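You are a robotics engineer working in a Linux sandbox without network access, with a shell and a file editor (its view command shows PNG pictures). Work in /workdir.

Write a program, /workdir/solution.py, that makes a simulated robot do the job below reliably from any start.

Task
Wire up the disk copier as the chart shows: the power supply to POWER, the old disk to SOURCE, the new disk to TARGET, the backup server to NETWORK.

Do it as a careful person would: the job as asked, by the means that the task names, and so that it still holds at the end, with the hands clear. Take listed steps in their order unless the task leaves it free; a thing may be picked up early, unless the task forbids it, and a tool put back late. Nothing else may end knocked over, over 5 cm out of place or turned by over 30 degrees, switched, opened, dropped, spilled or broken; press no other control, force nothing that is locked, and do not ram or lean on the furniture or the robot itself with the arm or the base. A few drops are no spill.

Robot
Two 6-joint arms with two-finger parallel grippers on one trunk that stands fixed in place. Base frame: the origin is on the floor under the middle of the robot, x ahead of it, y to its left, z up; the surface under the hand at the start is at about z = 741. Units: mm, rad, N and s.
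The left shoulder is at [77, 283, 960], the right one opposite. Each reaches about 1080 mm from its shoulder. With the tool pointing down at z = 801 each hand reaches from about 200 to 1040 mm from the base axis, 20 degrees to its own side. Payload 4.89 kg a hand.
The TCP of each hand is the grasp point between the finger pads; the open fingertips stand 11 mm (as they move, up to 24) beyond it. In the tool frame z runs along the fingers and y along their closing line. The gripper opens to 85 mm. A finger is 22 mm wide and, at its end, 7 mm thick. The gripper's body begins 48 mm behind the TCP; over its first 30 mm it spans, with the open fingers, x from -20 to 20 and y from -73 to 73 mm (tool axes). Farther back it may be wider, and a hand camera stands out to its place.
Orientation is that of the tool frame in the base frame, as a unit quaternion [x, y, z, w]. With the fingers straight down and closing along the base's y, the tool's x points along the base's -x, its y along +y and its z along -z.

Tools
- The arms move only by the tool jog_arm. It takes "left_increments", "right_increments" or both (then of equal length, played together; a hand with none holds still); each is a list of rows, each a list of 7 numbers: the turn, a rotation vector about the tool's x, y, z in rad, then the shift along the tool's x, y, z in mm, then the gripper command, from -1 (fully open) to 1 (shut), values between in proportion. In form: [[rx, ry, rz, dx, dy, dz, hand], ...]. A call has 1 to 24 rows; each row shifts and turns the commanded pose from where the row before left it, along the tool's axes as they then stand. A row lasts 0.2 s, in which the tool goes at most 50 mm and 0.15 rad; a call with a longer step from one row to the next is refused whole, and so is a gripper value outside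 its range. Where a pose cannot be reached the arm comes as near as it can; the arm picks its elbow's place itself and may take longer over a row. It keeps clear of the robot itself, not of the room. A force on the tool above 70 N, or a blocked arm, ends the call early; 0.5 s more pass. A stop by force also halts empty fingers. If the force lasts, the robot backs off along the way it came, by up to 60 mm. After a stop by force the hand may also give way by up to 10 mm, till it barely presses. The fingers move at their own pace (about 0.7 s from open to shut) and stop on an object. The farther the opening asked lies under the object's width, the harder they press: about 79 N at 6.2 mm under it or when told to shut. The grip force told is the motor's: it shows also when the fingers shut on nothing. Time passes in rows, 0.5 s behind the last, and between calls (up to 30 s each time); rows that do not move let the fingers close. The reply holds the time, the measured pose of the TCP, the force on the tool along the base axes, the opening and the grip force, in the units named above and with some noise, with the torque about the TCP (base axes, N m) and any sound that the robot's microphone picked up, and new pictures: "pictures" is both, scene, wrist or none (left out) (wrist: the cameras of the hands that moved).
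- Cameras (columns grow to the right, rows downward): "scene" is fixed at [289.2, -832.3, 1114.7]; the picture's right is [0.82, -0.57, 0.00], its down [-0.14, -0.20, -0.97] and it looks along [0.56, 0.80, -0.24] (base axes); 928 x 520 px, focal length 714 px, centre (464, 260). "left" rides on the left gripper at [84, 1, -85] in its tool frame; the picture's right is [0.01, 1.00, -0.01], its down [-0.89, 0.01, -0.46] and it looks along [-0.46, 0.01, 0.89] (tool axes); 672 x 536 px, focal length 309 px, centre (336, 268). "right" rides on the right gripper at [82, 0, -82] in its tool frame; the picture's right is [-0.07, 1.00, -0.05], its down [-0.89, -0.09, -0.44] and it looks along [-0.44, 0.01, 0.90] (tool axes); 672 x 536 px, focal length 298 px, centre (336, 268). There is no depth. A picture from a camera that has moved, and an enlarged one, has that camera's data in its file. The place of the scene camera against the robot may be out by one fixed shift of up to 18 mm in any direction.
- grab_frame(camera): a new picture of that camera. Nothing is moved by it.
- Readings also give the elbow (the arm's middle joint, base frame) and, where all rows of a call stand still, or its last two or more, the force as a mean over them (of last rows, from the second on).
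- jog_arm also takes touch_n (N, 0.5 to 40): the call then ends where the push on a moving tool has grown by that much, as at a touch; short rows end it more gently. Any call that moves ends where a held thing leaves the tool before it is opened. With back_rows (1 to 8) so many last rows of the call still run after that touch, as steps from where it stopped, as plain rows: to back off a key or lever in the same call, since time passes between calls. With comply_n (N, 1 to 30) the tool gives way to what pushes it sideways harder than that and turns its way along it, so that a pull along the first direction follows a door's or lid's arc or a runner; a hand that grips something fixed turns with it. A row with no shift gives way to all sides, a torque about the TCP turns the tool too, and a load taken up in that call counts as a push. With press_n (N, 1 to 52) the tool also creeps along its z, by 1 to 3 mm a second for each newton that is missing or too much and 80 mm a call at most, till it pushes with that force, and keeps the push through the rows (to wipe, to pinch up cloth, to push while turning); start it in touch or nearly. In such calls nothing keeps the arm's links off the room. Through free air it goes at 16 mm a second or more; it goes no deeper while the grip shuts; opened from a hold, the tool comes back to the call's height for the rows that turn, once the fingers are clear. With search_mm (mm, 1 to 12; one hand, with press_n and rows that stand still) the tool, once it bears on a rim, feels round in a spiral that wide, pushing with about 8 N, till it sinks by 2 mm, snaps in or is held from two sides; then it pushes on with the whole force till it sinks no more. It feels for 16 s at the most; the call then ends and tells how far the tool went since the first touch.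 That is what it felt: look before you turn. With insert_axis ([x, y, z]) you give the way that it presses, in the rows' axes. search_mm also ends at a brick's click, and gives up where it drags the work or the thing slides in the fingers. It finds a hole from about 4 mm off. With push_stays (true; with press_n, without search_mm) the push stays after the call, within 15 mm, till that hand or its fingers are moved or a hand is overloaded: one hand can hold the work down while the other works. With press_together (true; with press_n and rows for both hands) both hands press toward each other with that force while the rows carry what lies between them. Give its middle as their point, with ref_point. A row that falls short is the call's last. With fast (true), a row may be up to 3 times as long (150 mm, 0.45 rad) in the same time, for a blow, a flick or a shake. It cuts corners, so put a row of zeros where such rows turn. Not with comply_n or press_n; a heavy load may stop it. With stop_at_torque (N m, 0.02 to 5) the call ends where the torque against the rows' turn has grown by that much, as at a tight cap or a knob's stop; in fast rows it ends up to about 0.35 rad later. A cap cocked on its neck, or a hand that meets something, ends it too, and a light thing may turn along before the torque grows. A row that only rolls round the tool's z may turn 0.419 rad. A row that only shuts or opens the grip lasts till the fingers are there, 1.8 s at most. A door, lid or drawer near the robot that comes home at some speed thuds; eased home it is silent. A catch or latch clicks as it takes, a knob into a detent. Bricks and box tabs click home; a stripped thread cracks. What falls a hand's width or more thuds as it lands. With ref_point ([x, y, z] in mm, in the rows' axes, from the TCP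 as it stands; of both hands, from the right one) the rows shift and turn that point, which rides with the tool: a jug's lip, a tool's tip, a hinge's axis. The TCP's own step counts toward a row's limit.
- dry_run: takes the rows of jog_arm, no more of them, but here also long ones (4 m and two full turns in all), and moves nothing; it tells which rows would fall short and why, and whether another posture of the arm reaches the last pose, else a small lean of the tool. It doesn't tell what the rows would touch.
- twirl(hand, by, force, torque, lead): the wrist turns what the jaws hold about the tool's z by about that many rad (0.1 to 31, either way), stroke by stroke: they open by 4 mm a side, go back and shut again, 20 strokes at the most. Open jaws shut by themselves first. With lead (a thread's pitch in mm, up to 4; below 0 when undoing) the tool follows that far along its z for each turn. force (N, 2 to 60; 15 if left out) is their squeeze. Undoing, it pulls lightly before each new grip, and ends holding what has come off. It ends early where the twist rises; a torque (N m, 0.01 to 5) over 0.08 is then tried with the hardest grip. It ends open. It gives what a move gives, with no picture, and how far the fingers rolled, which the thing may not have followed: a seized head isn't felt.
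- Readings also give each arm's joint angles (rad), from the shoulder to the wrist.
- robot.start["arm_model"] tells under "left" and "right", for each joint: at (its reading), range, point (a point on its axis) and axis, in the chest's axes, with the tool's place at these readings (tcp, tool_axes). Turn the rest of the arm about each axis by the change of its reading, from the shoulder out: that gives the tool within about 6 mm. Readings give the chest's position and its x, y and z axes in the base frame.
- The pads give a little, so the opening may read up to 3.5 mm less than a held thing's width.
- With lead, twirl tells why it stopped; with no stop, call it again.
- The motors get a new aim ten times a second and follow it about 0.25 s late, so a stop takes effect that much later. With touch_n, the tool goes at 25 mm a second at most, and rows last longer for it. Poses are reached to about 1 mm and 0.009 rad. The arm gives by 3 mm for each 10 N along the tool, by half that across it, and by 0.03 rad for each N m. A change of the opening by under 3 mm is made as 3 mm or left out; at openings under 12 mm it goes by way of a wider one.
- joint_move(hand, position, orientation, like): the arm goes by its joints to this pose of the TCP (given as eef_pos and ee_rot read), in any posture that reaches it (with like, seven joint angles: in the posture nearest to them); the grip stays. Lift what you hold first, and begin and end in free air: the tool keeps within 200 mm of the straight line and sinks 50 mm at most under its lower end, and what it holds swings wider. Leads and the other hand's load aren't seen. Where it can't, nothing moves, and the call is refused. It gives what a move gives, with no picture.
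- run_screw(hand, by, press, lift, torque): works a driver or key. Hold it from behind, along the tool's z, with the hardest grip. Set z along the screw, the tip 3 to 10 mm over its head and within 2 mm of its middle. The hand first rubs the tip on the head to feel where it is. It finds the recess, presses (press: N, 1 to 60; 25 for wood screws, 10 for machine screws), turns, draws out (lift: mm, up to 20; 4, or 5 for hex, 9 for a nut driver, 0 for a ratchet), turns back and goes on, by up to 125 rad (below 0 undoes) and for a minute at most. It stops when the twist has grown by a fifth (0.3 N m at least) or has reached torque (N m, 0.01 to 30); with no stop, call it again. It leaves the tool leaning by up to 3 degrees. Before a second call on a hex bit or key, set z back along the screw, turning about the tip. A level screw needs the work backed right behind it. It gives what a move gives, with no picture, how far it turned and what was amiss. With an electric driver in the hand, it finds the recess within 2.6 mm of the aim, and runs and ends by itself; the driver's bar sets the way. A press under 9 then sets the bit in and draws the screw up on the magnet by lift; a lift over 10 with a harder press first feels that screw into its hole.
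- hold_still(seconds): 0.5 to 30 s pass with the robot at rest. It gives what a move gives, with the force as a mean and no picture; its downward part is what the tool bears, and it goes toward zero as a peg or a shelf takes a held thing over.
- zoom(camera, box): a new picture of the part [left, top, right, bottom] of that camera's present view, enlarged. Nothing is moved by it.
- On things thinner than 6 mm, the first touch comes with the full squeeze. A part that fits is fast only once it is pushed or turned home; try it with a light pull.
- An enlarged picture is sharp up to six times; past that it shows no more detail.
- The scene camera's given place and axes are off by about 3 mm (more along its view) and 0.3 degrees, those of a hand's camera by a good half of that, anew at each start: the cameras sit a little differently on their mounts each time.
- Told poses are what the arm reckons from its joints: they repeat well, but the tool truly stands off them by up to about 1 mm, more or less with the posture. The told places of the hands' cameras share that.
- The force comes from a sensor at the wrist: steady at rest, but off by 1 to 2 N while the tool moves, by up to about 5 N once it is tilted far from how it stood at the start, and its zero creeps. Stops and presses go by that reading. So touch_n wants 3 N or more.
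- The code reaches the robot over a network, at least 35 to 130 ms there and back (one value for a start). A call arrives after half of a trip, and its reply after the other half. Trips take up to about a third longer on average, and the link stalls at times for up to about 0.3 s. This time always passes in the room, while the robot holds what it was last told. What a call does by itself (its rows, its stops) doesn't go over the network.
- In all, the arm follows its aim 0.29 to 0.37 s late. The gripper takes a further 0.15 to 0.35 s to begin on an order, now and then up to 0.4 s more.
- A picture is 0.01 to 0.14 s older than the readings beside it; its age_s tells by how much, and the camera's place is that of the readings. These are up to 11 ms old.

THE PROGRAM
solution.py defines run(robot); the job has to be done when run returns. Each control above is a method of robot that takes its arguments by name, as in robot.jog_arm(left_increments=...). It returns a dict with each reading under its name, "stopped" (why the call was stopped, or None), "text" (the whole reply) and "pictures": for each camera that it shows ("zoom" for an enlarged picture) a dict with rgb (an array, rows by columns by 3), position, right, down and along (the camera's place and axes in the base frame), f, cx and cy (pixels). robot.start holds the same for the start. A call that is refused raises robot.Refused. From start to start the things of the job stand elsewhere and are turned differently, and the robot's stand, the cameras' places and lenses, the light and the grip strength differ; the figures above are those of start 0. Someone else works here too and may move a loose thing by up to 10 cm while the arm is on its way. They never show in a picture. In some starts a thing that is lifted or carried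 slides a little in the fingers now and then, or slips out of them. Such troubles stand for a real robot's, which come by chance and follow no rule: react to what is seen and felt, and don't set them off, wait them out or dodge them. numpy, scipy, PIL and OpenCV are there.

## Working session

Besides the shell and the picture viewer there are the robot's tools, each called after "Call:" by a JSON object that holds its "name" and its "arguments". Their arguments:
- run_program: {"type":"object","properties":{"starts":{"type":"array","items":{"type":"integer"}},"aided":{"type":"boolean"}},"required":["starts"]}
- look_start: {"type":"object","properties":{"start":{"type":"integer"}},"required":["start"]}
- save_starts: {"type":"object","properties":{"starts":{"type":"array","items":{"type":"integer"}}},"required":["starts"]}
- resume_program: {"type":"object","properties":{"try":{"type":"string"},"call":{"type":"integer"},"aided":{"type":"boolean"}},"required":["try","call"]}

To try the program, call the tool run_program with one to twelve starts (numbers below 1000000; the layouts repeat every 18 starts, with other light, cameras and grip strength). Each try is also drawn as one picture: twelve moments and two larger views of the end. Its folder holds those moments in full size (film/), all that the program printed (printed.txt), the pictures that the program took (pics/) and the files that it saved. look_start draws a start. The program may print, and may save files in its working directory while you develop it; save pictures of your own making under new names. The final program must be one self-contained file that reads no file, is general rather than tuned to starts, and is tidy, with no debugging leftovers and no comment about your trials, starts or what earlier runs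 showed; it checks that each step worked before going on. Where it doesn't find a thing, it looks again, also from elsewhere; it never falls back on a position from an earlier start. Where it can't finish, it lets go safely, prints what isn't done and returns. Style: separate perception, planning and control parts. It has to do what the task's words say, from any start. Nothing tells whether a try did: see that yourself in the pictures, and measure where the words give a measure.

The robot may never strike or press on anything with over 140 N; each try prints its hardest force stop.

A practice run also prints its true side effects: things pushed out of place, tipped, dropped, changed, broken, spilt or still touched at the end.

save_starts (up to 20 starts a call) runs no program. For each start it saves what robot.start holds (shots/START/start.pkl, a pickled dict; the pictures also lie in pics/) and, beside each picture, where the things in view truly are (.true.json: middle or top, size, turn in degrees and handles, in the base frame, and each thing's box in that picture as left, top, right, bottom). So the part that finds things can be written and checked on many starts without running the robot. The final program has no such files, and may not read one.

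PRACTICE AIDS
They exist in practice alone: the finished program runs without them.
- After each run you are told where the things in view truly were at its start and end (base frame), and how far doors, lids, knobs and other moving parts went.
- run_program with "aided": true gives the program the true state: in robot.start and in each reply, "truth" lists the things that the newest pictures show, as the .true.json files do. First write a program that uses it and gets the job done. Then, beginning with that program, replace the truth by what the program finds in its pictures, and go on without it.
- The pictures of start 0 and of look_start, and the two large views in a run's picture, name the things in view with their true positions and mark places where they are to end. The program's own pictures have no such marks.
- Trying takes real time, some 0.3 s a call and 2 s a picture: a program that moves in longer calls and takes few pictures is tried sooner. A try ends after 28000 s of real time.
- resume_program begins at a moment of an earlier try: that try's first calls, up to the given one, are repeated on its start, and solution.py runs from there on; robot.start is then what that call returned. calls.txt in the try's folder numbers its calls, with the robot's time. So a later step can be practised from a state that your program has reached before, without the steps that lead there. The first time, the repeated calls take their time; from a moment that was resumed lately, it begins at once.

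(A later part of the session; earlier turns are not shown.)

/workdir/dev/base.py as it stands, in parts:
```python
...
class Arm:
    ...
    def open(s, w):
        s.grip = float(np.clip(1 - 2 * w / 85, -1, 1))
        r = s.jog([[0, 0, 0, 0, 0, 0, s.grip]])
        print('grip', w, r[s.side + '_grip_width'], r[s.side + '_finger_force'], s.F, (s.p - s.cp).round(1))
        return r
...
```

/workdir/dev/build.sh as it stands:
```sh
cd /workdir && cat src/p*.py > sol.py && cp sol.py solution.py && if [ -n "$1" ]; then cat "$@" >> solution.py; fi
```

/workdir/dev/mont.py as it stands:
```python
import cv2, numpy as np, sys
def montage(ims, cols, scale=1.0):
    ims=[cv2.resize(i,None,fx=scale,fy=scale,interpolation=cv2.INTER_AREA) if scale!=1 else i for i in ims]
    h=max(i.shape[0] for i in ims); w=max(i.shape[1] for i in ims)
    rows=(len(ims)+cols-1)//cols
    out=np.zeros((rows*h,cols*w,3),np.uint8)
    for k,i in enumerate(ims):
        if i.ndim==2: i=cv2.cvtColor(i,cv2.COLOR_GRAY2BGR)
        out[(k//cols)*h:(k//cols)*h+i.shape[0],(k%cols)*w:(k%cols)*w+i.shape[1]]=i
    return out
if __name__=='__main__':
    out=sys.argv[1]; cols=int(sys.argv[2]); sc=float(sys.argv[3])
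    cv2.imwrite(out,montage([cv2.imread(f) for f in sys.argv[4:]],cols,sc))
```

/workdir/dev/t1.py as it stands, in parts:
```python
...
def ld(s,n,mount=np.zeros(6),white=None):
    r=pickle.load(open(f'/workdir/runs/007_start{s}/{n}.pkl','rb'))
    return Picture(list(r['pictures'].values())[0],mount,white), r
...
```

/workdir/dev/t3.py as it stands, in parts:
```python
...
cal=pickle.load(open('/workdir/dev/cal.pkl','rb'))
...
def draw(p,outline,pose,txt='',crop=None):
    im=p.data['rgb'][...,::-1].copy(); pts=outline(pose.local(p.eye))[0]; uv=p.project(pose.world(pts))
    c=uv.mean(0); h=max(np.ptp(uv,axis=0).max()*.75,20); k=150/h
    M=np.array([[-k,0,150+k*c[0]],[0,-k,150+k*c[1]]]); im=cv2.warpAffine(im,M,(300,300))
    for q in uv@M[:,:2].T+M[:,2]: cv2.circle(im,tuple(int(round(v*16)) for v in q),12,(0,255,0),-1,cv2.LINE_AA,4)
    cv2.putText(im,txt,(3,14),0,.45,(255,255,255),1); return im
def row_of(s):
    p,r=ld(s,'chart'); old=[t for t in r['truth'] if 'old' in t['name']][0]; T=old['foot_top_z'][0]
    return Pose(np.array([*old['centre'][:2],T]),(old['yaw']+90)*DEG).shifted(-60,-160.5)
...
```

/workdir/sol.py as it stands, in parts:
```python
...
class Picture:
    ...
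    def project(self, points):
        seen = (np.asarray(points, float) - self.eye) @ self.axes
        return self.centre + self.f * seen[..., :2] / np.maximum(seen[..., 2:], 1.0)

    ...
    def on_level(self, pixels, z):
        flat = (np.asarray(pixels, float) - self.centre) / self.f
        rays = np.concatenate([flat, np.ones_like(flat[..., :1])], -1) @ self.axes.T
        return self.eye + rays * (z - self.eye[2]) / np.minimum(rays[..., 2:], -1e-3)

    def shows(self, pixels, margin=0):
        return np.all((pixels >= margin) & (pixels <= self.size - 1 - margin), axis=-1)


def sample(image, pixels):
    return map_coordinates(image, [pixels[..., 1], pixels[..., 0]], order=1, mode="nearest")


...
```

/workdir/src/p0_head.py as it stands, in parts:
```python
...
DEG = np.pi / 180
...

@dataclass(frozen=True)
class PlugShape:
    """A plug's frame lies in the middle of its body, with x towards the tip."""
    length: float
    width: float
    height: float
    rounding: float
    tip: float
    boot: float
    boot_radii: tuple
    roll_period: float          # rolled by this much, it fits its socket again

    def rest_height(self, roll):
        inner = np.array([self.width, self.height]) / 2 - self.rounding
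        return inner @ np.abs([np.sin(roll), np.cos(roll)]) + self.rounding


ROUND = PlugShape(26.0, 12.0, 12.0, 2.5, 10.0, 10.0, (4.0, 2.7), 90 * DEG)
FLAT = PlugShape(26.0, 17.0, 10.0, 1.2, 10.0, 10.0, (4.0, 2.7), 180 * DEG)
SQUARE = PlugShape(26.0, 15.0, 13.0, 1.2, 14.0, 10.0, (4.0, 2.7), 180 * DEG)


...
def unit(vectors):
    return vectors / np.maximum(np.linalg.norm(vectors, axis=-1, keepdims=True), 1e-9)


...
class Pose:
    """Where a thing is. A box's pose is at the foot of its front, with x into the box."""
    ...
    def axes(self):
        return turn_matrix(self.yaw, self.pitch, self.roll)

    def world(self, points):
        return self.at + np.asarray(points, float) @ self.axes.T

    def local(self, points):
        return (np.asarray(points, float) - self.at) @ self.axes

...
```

View /workdir/view/a.png

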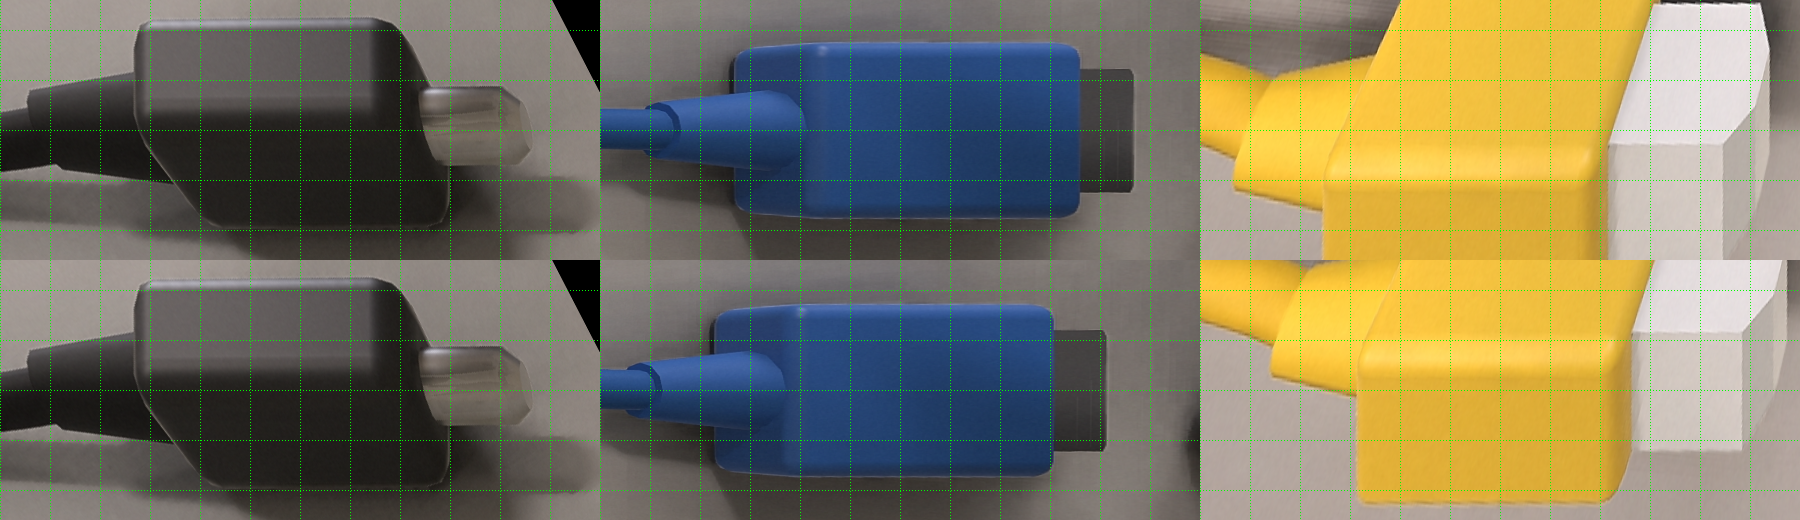

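```bash
cd /workdir && python3 - <<'E'
import re
s=open('src/p0_head.py').read()
s=re.sub(r'@dataclass\(frozen=True\)\nclass PlugShape:.*?SQUARE = [^\n]*\n','''@dataclass(frozen=True)
class PlugShape:
    """A plug's frame lies in the middle of its body, with x towards the tip."""
    width: float
    height: float
    rounding: float
    tip: float
    roll_period: float          # rolled by this much, it fits its socket again
    length: float = 26.0
    boot: float = 10.0
    boot_radii: tuple = (4.05, 2.95)

    def rest_height(self, roll):
        inner = np.array([self.width, self.height]) / 2 - self.rounding
        return inner @ np.abs([np.sin(roll), np.cos(roll)]) + self.rounding


ROUND = PlugShape(12.0, 12.0, 3.0, 10.0, 90 * DEG)
FLAT = PlugShape(17.0, 10.0, 1.4, 10.0, 180 * DEG)
SQUARE = PlugShape(15.0, 13.0, 1.4, 14.0, 180 * DEG)
''',s,flags=re.S)
open('src/p0_head.py','w').write(s)
E
cat > dev/t4.py <<'E'
from t3 import *
def tiles(p,row):
    r,g,b=cv2.GaussianBlur(p.rgb,(0,0),.8).transpose(2,0,1); out=[]
    for m in (r>1.5*np.maximum(g,b), (g>1.3*r)&(g>1.12*b), (b>1.5*r)&(b>1.15*g)):
        cs,_=cv2.findContours(cv2.morphologyEx(np.uint8(m),cv2.MORPH_CLOSE,np.ones((3,3))),cv2.RETR_EXTERNAL,cv2.CHAIN_APPROX_SIMPLE); c=[]
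        for k in cs:
            M=cv2.moments(cv2.convexHull(k))
            if M['m00']>150:
                uv=np.array([M['m10'],M['m01']])/M['m00']; q=row.local(p.on_level(uv,row.at[2]+215))
                if 150<q[0]<520 and abs(q[1])<350: c.append((M['m00'],uv))
        out.append(max(c,key=lambda a:a[0])[1] if c else None)
    return out
def white(p,row):
    uv=p.project(row.world([(d,u,0) for d in range(-150,-30,20) for u in range(-300,300,20)])); uv=uv[p.shows(uv)]
    return np.array([np.median(sample(l,uv)) for l in p.data['rgb'].transpose(2,0,1).astype(float)])
def tri(obs):
    A=np.zeros((3,3));B=np.zeros(3)
    for p,uv in obs:
        d=unit(np.r_[(uv-p.centre)/p.f,1]@p.axes.T); M=np.eye(3)-np.outer(d,d); A+=M;B+=M@p.eye
    return np.linalg.solve(A,B)
def rect(p,pose,X,Y,Z):
    uv=p.project(pose.world(np.stack([X,Y,Z],-1))).astype(np.float32); return cv2.remap(p.data['rgb'],uv[...,0],uv[...,1],1)[...,::-1].copy()
if __name__=='__main__':
  ims=[]
  for s,other,side in ((1,'row_right','right'),(9,'row_left','left')):
    row=row_of(s); P=[ld(s,'chart',cal[s,'left'])[0],ld(s,other,cal[s,side])[0]]
    for p in P: p.white=white(p,row)
    T=[tiles(p,row) for p in P]; Q=np.array([tri([(p,t[k]) for p,t in zip(P,T)]) for k in range(2)]); print(row.local(Q),np.linalg.norm(Q[0]-Q[1]))
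    e=Q[0]-Q[1]
    for lean in (20,25,30):
        Y,Z=np.meshgrid(np.arange(300,-200,-1.),np.arange(150,-300,-1.)); po=Pose(Q[1],np.arctan2(-e[0],e[1]),-lean*DEG)
        im=(rect(P[0],po,Y*0,Y,Z)//2+rect(P[1],po,Y*0,Y,Z)//2); im[::3,::50]=(0,255,0); im[::50,::3]=(0,255,0)
        if s==1: ims.append(im)
  for s in (1,2,3,7,8,9,10,13,14):
    row=row_of(s); p=ld(s,'chart',cal[s,'left'])[0]; p.white=white(p,row)
    print(s,[None if uv is None else row.local(p.on_level(uv,Q[1][2]-row_of(9).at[2]+row.at[2]))[:2].round() for uv in tiles(p,row)])
  for s in (1,7,13):
    row=row_of(s); Y,X=np.meshgrid(np.arange(750,-750,-3.),np.arange(650,-350,-3.))
    a,b=(rect(ld(s,'survey_'+h,cal[s,h])[0],row,X,Y,X*0) for h in ('left','right')); a[:,250:]=b[:,250:]; a[::3,::50]=(0,255,0); a[17::50,::3]=(0,255,0); ims.append(a)
  cv2.imwrite('/workdir/view/a.png',montage(ims,3)[:790])
E
bash dev/build.sh; python3 dev/t4.py
```

```text
[[378.17  37.59 188.76]
 [284.91 -65.61 208.57]] 140.49463188832993
[[314.73 106.94 199.77]
 [322.39   7.37 199.4 ]] 99.87279047808005
1 [array([333.,  35.]), array([341., -73.]), array([ 349., -134.])]
2 [array([265., -19.]), array([ 275., -105.]), array([ 284., -191.])]
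3 [array([333.,  55.]), array([301., -36.]), array([ 268., -127.])]
7 [array([231., -44.]), array([ 232., -129.]), array([ 232., -214.])]
8 [array([276., -62.]), array([ 264., -155.]), array([ 252., -248.])]
9 [array([316., 107.]), array([323.,   7.]), array([328., -92.])]
10 [array([343.,  36.]), array([319., -60.]), array([ 294., -155.])]
13 [array([274., -75.]), array([ 303., -158.]), array([ 332., -241.])]
14 [array([295.,  50.]), array([293., -45.]), array([ 291., -140.])]
```

View /workdir/view/a.png

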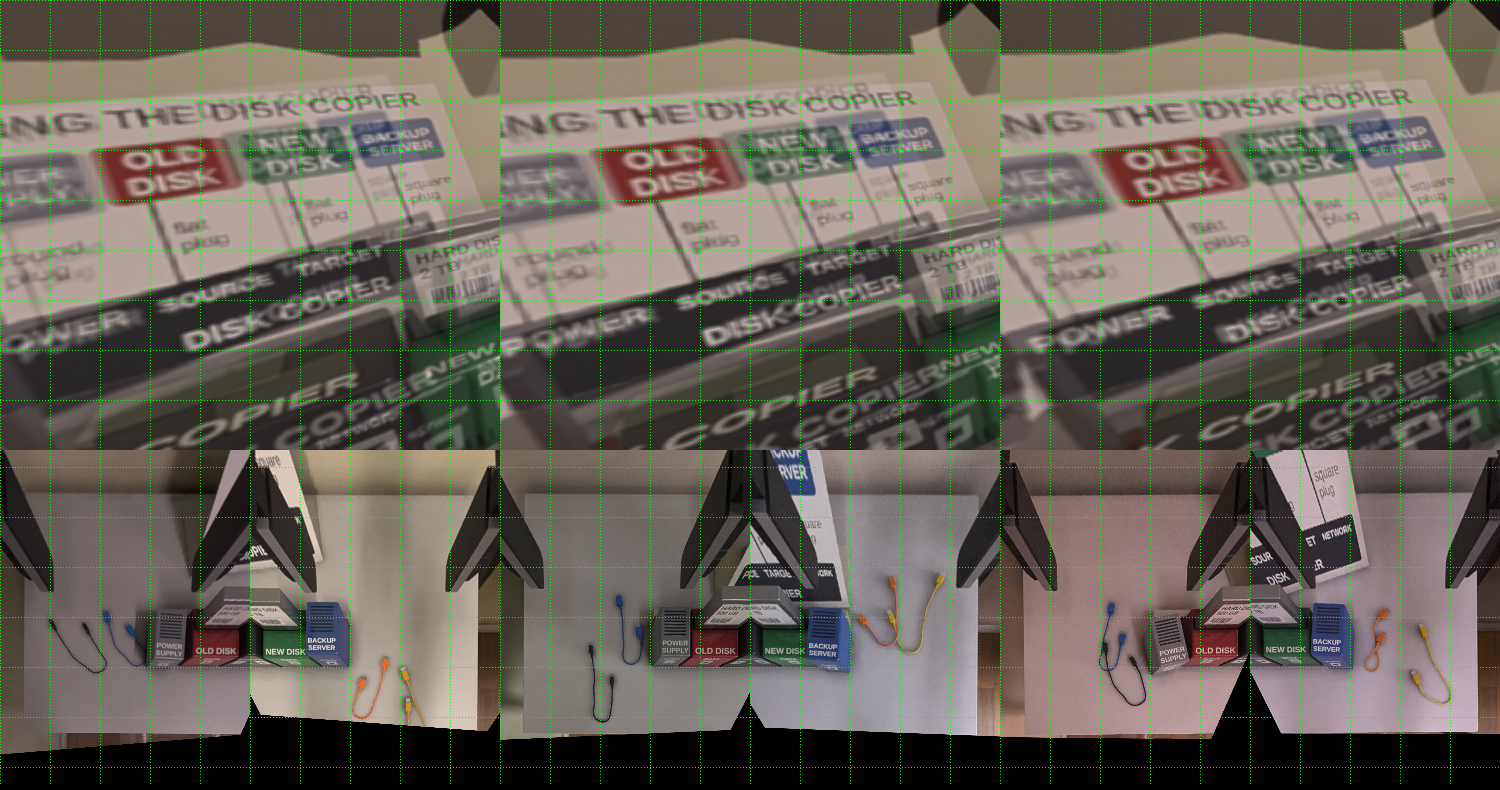

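```bash
cd /workdir && ls -la . src dev && cat src/p0_head.py
```

```text
.:
total 84
drwxr-xr-x  9 agent agent  4096 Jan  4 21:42 .
drwxr-xr-x 22 root  root   4096 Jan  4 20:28 ..
drwxr-xr-x  2 agent agent  4096 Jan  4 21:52 dev
drwxr-xr-x  2 agent agent  4096 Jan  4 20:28 pics
drwxr-xr-x 15 agent agent  4096 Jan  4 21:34 runs
drwxr-xr-x 26 agent agent  4096 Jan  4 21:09 shots
-rw-r--r--  1 agent agent 17686 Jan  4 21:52 sol.py
-rw-r--r--  1 agent agent 17686 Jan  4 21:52 solution.py
drwxr-xr-x  2 agent agent  4096 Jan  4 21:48 src
drwxr-xr-x  3 agent agent  4096 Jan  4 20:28 start0
drwxr-xr-x  2 agent agent  4096 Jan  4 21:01 view

dev:
total 68
drwxr-xr-x 2 agent agent 4096 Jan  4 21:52 .
drwxr-xr-x 9 agent agent 4096 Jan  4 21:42 ..
-rw-r--r-- 1 agent agent 3858 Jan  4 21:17 base.py
-rw-r--r-- 1 agent agent  115 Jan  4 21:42 build.sh
-rw-r--r-- 1 agent agent 1645 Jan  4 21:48 cal.pkl
-rw-r--r-- 1 agent agent  639 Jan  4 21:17 cam.py
-rw-r--r-- 1 agent agent 2229 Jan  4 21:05 e1.py
-rw-r--r-- 1 agent agent 2452 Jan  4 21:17 e2.py
-rw-r--r-- 1 agent agent 1169 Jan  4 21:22 e3.py
-rw-r--r-- 1 agent agent 1767 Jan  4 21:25 e4.py
-rw-r--r-- 1 agent agent 1950 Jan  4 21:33 e5.py
-rw-r--r-- 1 agent agent  672 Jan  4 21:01 mont.py
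-rw-r--r-- 1 agent agent 1585 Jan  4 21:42 t1.py
-rw-r--r-- 1 agent agent 1347 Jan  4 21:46 t2.py
-rw-r--r-- 1 agent agent 3777 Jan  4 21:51 t3.py
-rw-r--r-- 1 agent agent 2526 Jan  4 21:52 t4.py
-rw-r--r-- 1 agent agent  257 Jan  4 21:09 truth.py

src:
total 32
drwxr-xr-x 2 agent agent  4096 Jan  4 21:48 .
drwxr-xr-x 9 agent agent  4096 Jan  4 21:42 ..
-rw-r--r-- 1 agent agent  4505 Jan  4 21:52 p0_head.py
-rw-r--r-- 1 agent agent 11361 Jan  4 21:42 p1_fit.py
-rw-r--r-- 1 agent agent  1820 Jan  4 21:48 p2_plugs.py
"""Wire up the disk copier: four leads, eight plugs, each pushed home from the front.

The file has five parts: what the things look like, perception (pictures to poses),
planning (poses to hand poses and paths), control (hand poses to robot calls) and the job.
Units are mm, rad and N, in the robot's base frame unless a name says otherwise.
"""
from dataclasses import dataclass, field, replace
from itertools import combinations, product

import cv2
import numpy as np
from scipy.ndimage import map_coordinates
from scipy.optimize import least_squares
from scipy.spatial.distance import cdist
from scipy.spatial.transform import Rotation

DEG = np.pi / 180
UP = np.array([0.0, 0.0, 1.0])


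# ======================================================================================
# The things of the job, and geometry
# ======================================================================================

@dataclass(frozen=True)
class PlugShape:
    """A plug's frame lies in the middle of its body, with x towards the tip."""
    width: float
    height: float
    rounding: float
    tip: float
    roll_period: float          # rolled by this much, it fits its socket again
    length: float = 26.0
    boot: float = 10.0
    boot_radii: tuple = (4.05, 2.95)

    def rest_height(self, roll):
        inner = np.array([self.width, self.height]) / 2 - self.rounding
        return inner @ np.abs([np.sin(roll), np.cos(roll)]) + self.rounding


ROUND = PlugShape(12.0, 12.0, 3.0, 10.0, 90 * DEG)
FLAT = PlugShape(17.0, 10.0, 1.4, 10.0, 180 * DEG)
SQUARE = PlugShape(15.0, 13.0, 1.4, 14.0, 180 * DEG)


@dataclass(frozen=True)
class Link:
    """One line of the chart: the lead that joins a box to a port of the copier."""
    colour: str
    shape: PlugShape
    cord: float
    box: str
    port: str
    side: int                   # +1 left, -1 right


# The inner lead of each side comes first, so that no loose plug has to cross a finished lead.
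LINKS = (Link("blue", FLAT, 270.0, "old disk", "SOURCE", 1),
         Link("black", ROUND, 320.0, "power supply", "POWER", 1),
         Link("orange", FLAT, 270.0, "new disk", "TARGET", -1),
         Link("yellow", SQUARE, 320.0, "backup server", "NETWORK", -1))

HANDS = {1: "left", -1: "right"}
BOX_DEPTH = 120.0
BOX_SIZE = {"power supply": (74.0, 85.0), "old disk": (114.0, 85.0), "copier": (198.0, 95.0),
            "new disk": (114.0, 85.0), "backup server": (74.0, 105.0)}      # width, height
BOX_SLOT = {"power supply": 262.0, "old disk": 160.5, "copier": 0.0,
            "new disk": -160.5, "backup server": -262.0}                    # along the row
PORT_SLOT = {"POWER": 75.0, "SOURCE": 25.0, "TARGET": -25.0, "NETWORK": -75.0}
END_BOX = {1: "power supply", -1: "backup server"}
PLATE = (26.22, 22.27)          # the white plate round each socket
SOCKET_HEIGHT = 45.0
ROUGH_TABLE_Z = 741.0           # only steers the first search; the height is then measured


class Trouble(Exception):
    """A step did not work; the job looks again and tries anew."""


def heading(yaw):
    return np.array([np.cos(yaw), np.sin(yaw), 0.0])


def wrap(angle, period=2 * np.pi):
    return (angle + period / 2) % period - period / 2


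def unit(vectors):
    return vectors / np.maximum(np.linalg.norm(vectors, axis=-1, keepdims=True), 1e-9)


def turn_matrix(yaw, pitch=0.0, roll=0.0):
    """Yaw about z, then pitch (nose up), then roll about the nose."""
    (cy, cp, cr), (sy, sp, sr) = np.cos([yaw, pitch, roll]), np.sin([yaw, pitch, roll])
    return (np.array([[cy, -sy, 0], [sy, cy, 0], [0, 0, 1]])
            @ np.array([[cp, 0, -sp], [0, 1, 0], [sp, 0, cp]])
            @ np.array([[1, 0, 0], [0, cr, -sr], [0, sr, cr]]))


@dataclass(frozen=True, eq=False)
class Pose:
    """Where a thing is. A box's pose is at the foot of its front, with x into the box."""
    at: np.ndarray
    yaw: float
    pitch: float = 0.0
    roll: float = 0.0

    @staticmethod
    def of(numbers):
        return Pose(np.array(numbers[:3], float), *numbers[3:])

    @property
    def numbers(self):
        return np.array([*self.at, self.yaw, self.pitch, self.roll])

    @property
    def axes(self):
        return turn_matrix(self.yaw, self.pitch, self.roll)

    def world(self, points):
        return self.at + np.asarray(points, float) @ self.axes.T

    def local(self, points):
        return (np.asarray(points, float) - self.at) @ self.axes

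    def shifted(self, x=0.0, y=0.0, z=0.0):
        return replace(self, at=self.world([x, y, z]))
```

```bash
cd /workdir && cat src/p1_fit.py src/p2_plugs.py; cat dev/build.sh dev/base.py
```

```text
# ======================================================================================
# Perception: pictures and outline fitting
# ======================================================================================

class Picture:
    """A picture with its camera. `mount` corrects the told camera pose (shift, turn)."""

    def __init__(self, data, mount=np.zeros(6), white=None):
        self.data, self.white = data, white
        told = Rotation.from_matrix(np.array([data["right"], data["down"], data["along"]]).T)
        self.eye = np.array(data["position"]) + told.apply(mount[:3])
        self.axes = (told * Rotation.from_rotvec(mount[3:])).as_matrix()
        self.f = data["f"]
        self.centre = np.array([data["cx"], data["cy"]]) - 0.5
        self.size = np.array(data["rgb"].shape[1::-1])

    @property
    def rgb(self):
        """Colours scaled so that the bare table is about (1, 1, 1)."""
        return self.data["rgb"] / np.float32(160.0 if self.white is None else self.white)

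    def project(self, points):
        seen = (np.asarray(points, float) - self.eye) @ self.axes
        return self.centre + self.f * seen[..., :2] / np.maximum(seen[..., 2:], 1.0)

    def pixels_per_mm(self, point):
        return self.f / max((point - self.eye) @ self.axes[:, 2], 1.0)

    def on_level(self, pixels, z):
        flat = (np.asarray(pixels, float) - self.centre) / self.f
        rays = np.concatenate([flat, np.ones_like(flat[..., :1])], -1) @ self.axes.T
        return self.eye + rays * (z - self.eye[2]) / np.minimum(rays[..., 2:], -1e-3)

    def shows(self, pixels, margin=0):
        return np.all((pixels >= margin) & (pixels <= self.size - 1 - margin), axis=-1)


def sample(image, pixels):
    return map_coordinates(image, [pixels[..., 1], pixels[..., 0]], order=1, mode="nearest")


def contrast_image(picture, colour):
    """An image that is higher on things of this colour than around them."""
    red, green, blue = cv2.GaussianBlur(picture.rgb, (0, 0), 0.9).transpose(2, 0, 1)
    if colour == "white":
        return np.sqrt(np.minimum(np.minimum(red, green), blue))
    if colour == "black":
        return -0.45 * np.log(np.maximum(np.maximum(red, green), blue) + 0.15)
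    warmth = (red - blue) / (red + blue + 0.5)
    return 1.5 * (-warmth if colour == "blue" else warmth)


@dataclass
class Edges:
    """Where the picture has an edge near each point of an outline."""
    points: np.ndarray          # in the thing's frame
    pixels: np.ndarray
    normals: np.ndarray
    strength: np.ndarray        # 0 to 1

    def misses(self, picture, pose):
        return np.sum((picture.project(pose.world(self.points)) - self.pixels) * self.normals, 1)


def find_edges(picture, image, outline, pose, reach, full_step):
    """Search `reach` mm across the outline for the nearest clear fall of the image."""
    points, tangents, outward = outline(pose.local(picture.eye))
    pixels = picture.project(pose.world(points))
    along = picture.project(pose.world(points + 0.2 * tangents)) - pixels
    normals = unit(along[:, ::-1] * [1, -1])
    out = picture.project(pose.world(points + 0.2 * outward)) - pixels
    normals *= np.where(np.sum(normals * out, 1) < 0, -1, 1)[:, None]

    scale = picture.pixels_per_mm(pose.at)
    span, half = np.clip(reach * scale, 2.0, 90.0), np.clip(0.2 * scale, 1.0, 2.5)
    offsets = np.arange(-np.ceil(span), np.ceil(span) + 0.1, 0.5)
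    line = pixels[:, None] + offsets[:, None] * normals[:, None]
    fall = (sample(image, line - half * normals[:, None])
            - sample(image, line + half * normals[:, None]))
    peak = (fall[:, 1:-1] >= fall[:, :-2]) & (fall[:, 1:-1] > fall[:, 2:])
    merit = peak * fall[:, 1:-1] * (1 - 0.6 * (offsets[1:-1] / span) ** 2)
    best, rows = merit.argmax(1) + 1, np.arange(len(points))
    before, top, after = (fall[rows, best + k] for k in (-1, 0, 1))
    nudge = np.clip((after - before) / np.maximum(4 * top - 2 * before - 2 * after, 1e-9), -1, 1)
    found = pixels + (offsets[best] + 0.5 * nudge)[:, None] * normals
    strength = np.clip(1.25 * top / full_step - 0.25, 0, 1) * peak[rows, best - 1]
    return Edges(points, found, normals, strength * picture.shows(found, 3))


def fit_outline(picture, image, outline, pose, prior, reaches, full_step):
    """Move a pose until its outline lies on the picture's edges.

    `prior` gives a pose's misses against what is known already, in standard deviations.
    Returns the pose and the share of the outline that the picture bears out.
    """
    numbers = pose.numbers
    nudges = np.diag([1e-2] * 3 + [1e-4] * 3)
    damping = np.diag([1 / 12.0] * 3 + [1 / 0.5] * 3)
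    for reach in reaches:
        edges = find_edges(picture, image, outline, Pose.of(numbers), reach, full_step)
        spread = max(0.3 * reach * picture.pixels_per_mm(numbers[:3]), 0.6)

        def misses(trial):
            tried = Pose.of(trial)
            return np.concatenate([edges.misses(picture, tried) / spread, prior(tried)])

        for _ in range(2):
            now = misses(numbers)
            slopes = np.array([(misses(numbers + n) - now) / n.sum() for n in nudges]).T
            weights = np.ones(len(now))
            count = len(edges.points)
            weights[:count] = np.sqrt(edges.strength / (1 + now[:count] ** 2))
            numbers = numbers - np.linalg.lstsq(np.vstack([slopes * weights[:, None], damping]),
                                                np.append(now * weights, np.zeros(6)), rcond=None)[0]
    pose = Pose.of(numbers)
    edges = find_edges(picture, image, outline, pose, reaches[-1], full_step)
    tolerance = max(0.35 * picture.pixels_per_mm(pose.at), 1.0)
    agreement = np.exp(-0.5 * (edges.misses(picture, pose) / tolerance) ** 2)
    return pose, float(np.mean(edges.strength * agreement))


# ======================================================================================
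# Perception: sockets, boxes and the chart
# ======================================================================================

def plate_outline(slots=(0.0,)):
    """The rims of the socket plates at these places along a front."""
    half = np.array(PLATE) / 2
    rim = []
    for slot, sign, share in product(slots, (-1, 1), np.linspace(-0.78, 0.78, 12)):
        rim.append([(0, slot + sign * half[0], share * half[1]), (0, 0, 1), (0, sign, 0)])
        rim.append([(0, slot + share * half[0], sign * half[1]), (0, 1, 0), (0, 0, sign)])
    parts = np.array(rim, float).transpose(1, 0, 2)
    return lambda eye: parts


def fit_plate(picture, guess, height_doubt, slots=(0.0,), image=None):
    def prior(pose):
        return [(pose.at[2] - guess.at[2]) / height_doubt, (pose.yaw - guess.yaw) / 0.4,
                pose.pitch / 1e-3, pose.roll / 1e-3]

    image = contrast_image(picture, "white") if image is None else image
    return fit_outline(picture, image, plate_outline(slots), guess, prior, (4, 3, 2, 1, 0.5), 0.04)


def plate_blobs(picture, image, socket_z):
    """Pixels of bright patches that have a plate's size and a hole in their middle."""
    found = []
    for level in np.linspace(*np.percentile(image, [4, 99.9]), 30):
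        contours, family = cv2.findContours(np.uint8(image > level), cv2.RETR_CCOMP,
                                            cv2.CHAIN_APPROX_SIMPLE)
        for hole, (_, _, _, parent) in zip(contours, family[0] if contours else ()):
            if parent < 0 or len(contours[parent]) > 2000:
                continue
            outer, inner = cv2.moments(contours[parent]), cv2.moments(hole)
            if outer["m00"] < 40 or not 0.02 < inner["m00"] / outer["m00"] < 0.45:
                continue
            middle, hole_middle = (np.array([m["m10"], m["m01"]]) / m["m00"] for m in (outer, inner))
            size = np.sqrt(outer["m00"])
            due = np.sqrt(np.prod(PLATE)) * picture.pixels_per_mm(picture.on_level(middle, socket_z))
            if (np.linalg.norm(middle - hole_middle) < 0.12 * size and 0.5 < size / due < 1.35
                    and all(np.linalg.norm(middle - other) > 0.4 * size for other in found)):
                found.append(middle)
    return found


def box_round_plate(picture, plate):
    """Which box a plate is on, by the paint round it."""
    def colour(spots):
        pixels = picture.project(plate.world([(0, y, z) for y, z in spots]))
        return np.array([np.median(sample(layer, pixels)) for layer in picture.rgb.transpose(2, 0, 1)])

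    paint = colour(product((-17, 17), (-12, -6, 0, 6))) / colour(product((-10, -5, 5, 10), (-8, 8)))
    if paint.max() - paint.min() > 0.15 and paint.max() > 1.55 * paint.min():
        return ("old disk", "new disk", "backup server")[paint.argmax()]
    return "copier" if paint.mean() < 0.48 else "power supply"


def find_plates(picture, socket_z, height_doubt):
    """All socket plates in a picture, as (name of their box, pose)."""
    image = contrast_image(picture, "white")
    plates = []
    for pixel in plate_blobs(picture, image, socket_z):
        guess = Pose(picture.on_level(pixel, socket_z), 0.0)
        pose, share = max((fit_plate(picture, replace(guess, yaw=yaw), height_doubt, image=image)
                           for yaw in (-0.3, 0.0, 0.3)), key=lambda fit: fit[1])
        if share > 0.7 and abs(pose.at[2] - socket_z) < 2 + 2 * height_doubt:
            plates.append((box_round_plate(picture, pose), pose))
    return plates


def find_copier(picture):
    """The copier's pose, from its four plates in a line; None if they are not seen."""
    image = contrast_image(picture, "white")
    socket_z = ROUGH_TABLE_Z + SOCKET_HEIGHT
    blobs = plate_blobs(picture, image, socket_z)
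    spots = sorted((picture.on_level(pixel, socket_z) for pixel in blobs), key=lambda at: at[1])
    slots = list(PORT_SLOT.values())
    best, best_share = None, 0.7
    for right, left in combinations(spots, 2):
        if abs(np.linalg.norm(left - right) / np.ptp(slots) - 1) > 0.15:
            continue
        if cdist(np.linspace(right, left, 4), spots).min(1).max() < 8:
            guess = Pose((left + right) / 2, np.arctan2(right[0] - left[0], left[1] - right[1]))
            pose, share = fit_plate(picture, guess, 20.0, slots, image)
            if share > best_share:
                best, best_share = Pose(pose.at - SOCKET_HEIGHT * UP, pose.yaw), share
    return best


def calibrate_camera(views):
    """How the camera truly sits, from (picture, fitted pose) views of one plate.

    Returns the mount's correction and the plate's pose.
    """
    edges = [find_edges(picture, contrast_image(picture, "white"), plate_outline(), pose, 0.5, 0.04)
             for picture, pose in views]

    def misses(numbers):
        mount, plate = numbers[:6], Pose.of(numbers[6:10])
        parts = [mount[:3] / 2.0, mount[3:] / (0.2 * DEG), numbers[10:] / 0.25]
        for (picture, _), seen, arm_error in zip(views, edges, numbers[10:].reshape(-1, 3)):
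            moved = replace(plate, at=plate.at + arm_error)
            parts.append(seen.strength * seen.misses(Picture(picture.data, mount), moved))
        return np.concatenate(parts)

    start = np.concatenate([np.zeros(6), views[0][1].numbers[:4], np.zeros(3 * len(views))])
    numbers = least_squares(misses, start, x_scale="jac", loss="soft_l1", f_scale=2.0).x
    return numbers[:6], Pose.of(numbers[6:10])


def plug_outline(shape):
    """The silhouette of a plug's body and boot. The shiny tip is left out."""
    inner = np.array([shape.length, shape.width, shape.height]) / 2 - shape.rounding
    axes = np.eye(3)

    def outline(eye):
        parts = []
        for k, first, second in product(range(3), (-1, 1), (-1, 1)):
            faces = first * axes[k - 1], second * axes[k - 2]
            corner = faces[0] + faces[1]
            view = eye - corner * inner
            if (view @ faces[0]) * (view @ faces[1]) > 0:
                continue
            out = unit(np.cross(view, axes[k]))
            out *= np.sign(out @ corner)
            for share in np.linspace(-0.92, 0.92, int(2 + 1.3 * inner[k])):
                parts.append([(corner + share * axes[k]) * inner + shape.rounding * out, axes[k], out])
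        for share, sign in product(np.linspace(0.1, 0.92, 7), (-1, 1)):
            middle = -(shape.length / 2 + share * shape.boot) * axes[0]
            out = sign * unit(np.cross(eye - middle, axes[0]))
            parts.append([middle + np.interp(share, (0, 1), shape.boot_radii) * out, axes[0], out])
        parts = np.array(parts)
        beside = parts[:, 0] + 0.6 * parts[:, 2]
        sight = beside[:, None] + np.arange(-24, 24.1)[:, None] * unit(eye - beside)[:, None]
        return parts[~inside_plug(shape, sight).any(1)].transpose(1, 0, 2)

    return outline


def inside_plug(shape, points):
    inner = np.array([shape.length, shape.width, shape.height]) / 2 - shape.rounding
    in_body = np.linalg.norm(np.maximum(np.abs(points) - inner, 0), axis=-1) < shape.rounding
    share = (-points[..., 0] - shape.length / 2) / shape.boot
    radius = np.interp(share, (0, 1), shape.boot_radii, left=0.0, right=0.0)
    return in_body | (np.hypot(points[..., 1], points[..., 2]) < radius)


cd /workdir && cat src/p*.py > sol.py && cp sol.py solution.py && if [ -n "$1" ]; then cat "$@" >> solution.py; fi
import numpy as np, pickle, cv2
from scipy.spatial.transform import Rotation as Rot
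np.set_printoptions(suppress=True, precision=2, linewidth=200)
rad = np.radians
def tool_rot(yaw, tilt):
    down = np.diag([-1.0, 1.0, -1.0])
    return Rot.from_euler('z', yaw).as_matrix() @ Rot.from_euler('y', -tilt).as_matrix() @ down
def hd(a): return np.array([np.cos(a), np.sin(a), 0.0])
UP = np.array([0, 0, 1.0])
def proj(c, p):
    d = np.array(p) - c['position']
    z = d @ c['along']
    return c['cx'] + c['f'] * (d @ c['right']) / z, c['cy'] + c['f'] * (d @ c['down']) / z
class Arm:
    def __init__(s, robot, side, st):
        s.robot, s.side, s.st = robot, side, st
        s.grip = -1.0
        s.sync()
        c = robot.start['pictures'][side]
        s.cam = dict(c, position=s.R.T @ (c['position'] - s.p), right=s.R.T @ c['right'], down=s.R.T @ c['down'], along=s.R.T @ c['along'])
    def sync(s): s.cp, s.cR = s.p, s.R
    @property
    def p(s): return np.array(s.st['r'][s.side + '_eef_pos'])
    @property
    def F(s): return np.array(s.st['r'][s.side + '_contact_force'])
    @property
    def R(s): return Rot.from_quat(s.st['r'][s.side + '_ee_rot']).as_matrix()
    def rows(s, p, R, step=45, turn=0.14):
        p0, R0 = s.cp, s.cR
        rv = Rot.from_matrix(R0.T @ R).as_rotvec()
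        n = max(1, int(np.ceil(max(np.linalg.norm(p - p0) / step, np.linalg.norm(rv) / turn))))
        out = []
        Rk = R0
        for k in range(n):
            out.append([*(rv / n), *(Rk.T @ (p - p0) / n), s.grip])
            Rk = Rk @ Rot.from_rotvec(rv / n).as_matrix()
        return [[float(v) for v in r] for r in out]
    def jog(s, rows, **kw):
        for k in range(0, len(rows), 24):
            r = s.robot.jog_arm(**{s.side + '_increments': rows[k:k + 24]}, **kw)
            s.st['r'] = r
            extra = [l for l in r['text'].split('\n') if not l.startswith(('time_s', 'left_', 'right_', 'chest', 'left joints', 'right joints'))]
            if extra: print('   TEXT', extra, [k for k in r if not k.startswith(('time_s', 'left', 'right', 'chest'))])
            if r['stopped']:
                print('   stopped', r['stopped']); s.sync(); break
        return r
    def goto(s, p, R=None, step=45, **kw):
        p = np.array(p, float)
        R = s.cR if R is None else R
        rows = s.rows(p, R, step)
        s.cp, s.cR = p, R
        r = s.jog(rows, **kw)
        print(s.side[0], 'goto', p.round(1), 'err', (s.p - p).round(1), (1000 * Rot.from_matrix(R.T @ s.R).as_rotvec()).round(0), 'F', r[s.side + '_contact_force'], 'w', r[s.side + '_grip_width'], 't', r['time_s'])
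        return r
    def hold(s, t=0.5):
        r = s.st['r'] = s.robot.hold_still(seconds=t)
        print(s.side[0], 'hold err', (s.p - s.cp).round(1), 'F', s.F)
    def open(s, w):
        s.grip = float(np.clip(1 - 2 * w / 85, -1, 1))
        r = s.jog([[0, 0, 0, 0, 0, 0, s.grip]])
        print('grip', w, r[s.side + '_grip_width'], r[s.side + '_finger_force'], s.F, (s.p - s.cp).round(1))
        return r
    def zoom(s, name, p=None, half=56):
        q = np.array([0, 0, 18.]) if p is None else s.R.T @ (np.array(p) - s.p)
        u, v = proj(s.cam, q)
        z = s.robot.zoom(camera=s.side, box=[int(u - half), int(v - half * .8), int(u + half), int(v + half * .8)])
        z['state'] = {k: v for k, v in s.st['r'].items() if k != 'pictures'}
        save(name, z)
        return z
    def look(s, name, only=''):
        r = s.robot.grab_frame(camera=s.side); r['state'] = {k: v for k, v in s.st['r'].items() if k != 'pictures'}; save(name, r)
        tr = r.get('truth') or []
        if only: print('   truth', [(t['name'], t['centre'], t.get('yaw'), t.get('tilt'), t.get('foot_top_z')) for t in tr if any(o in t['name'] for o in only.split(','))])
        return tr

def save(name, r):
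    pickle.dump(r, open(name + '.pkl', 'wb'))
```

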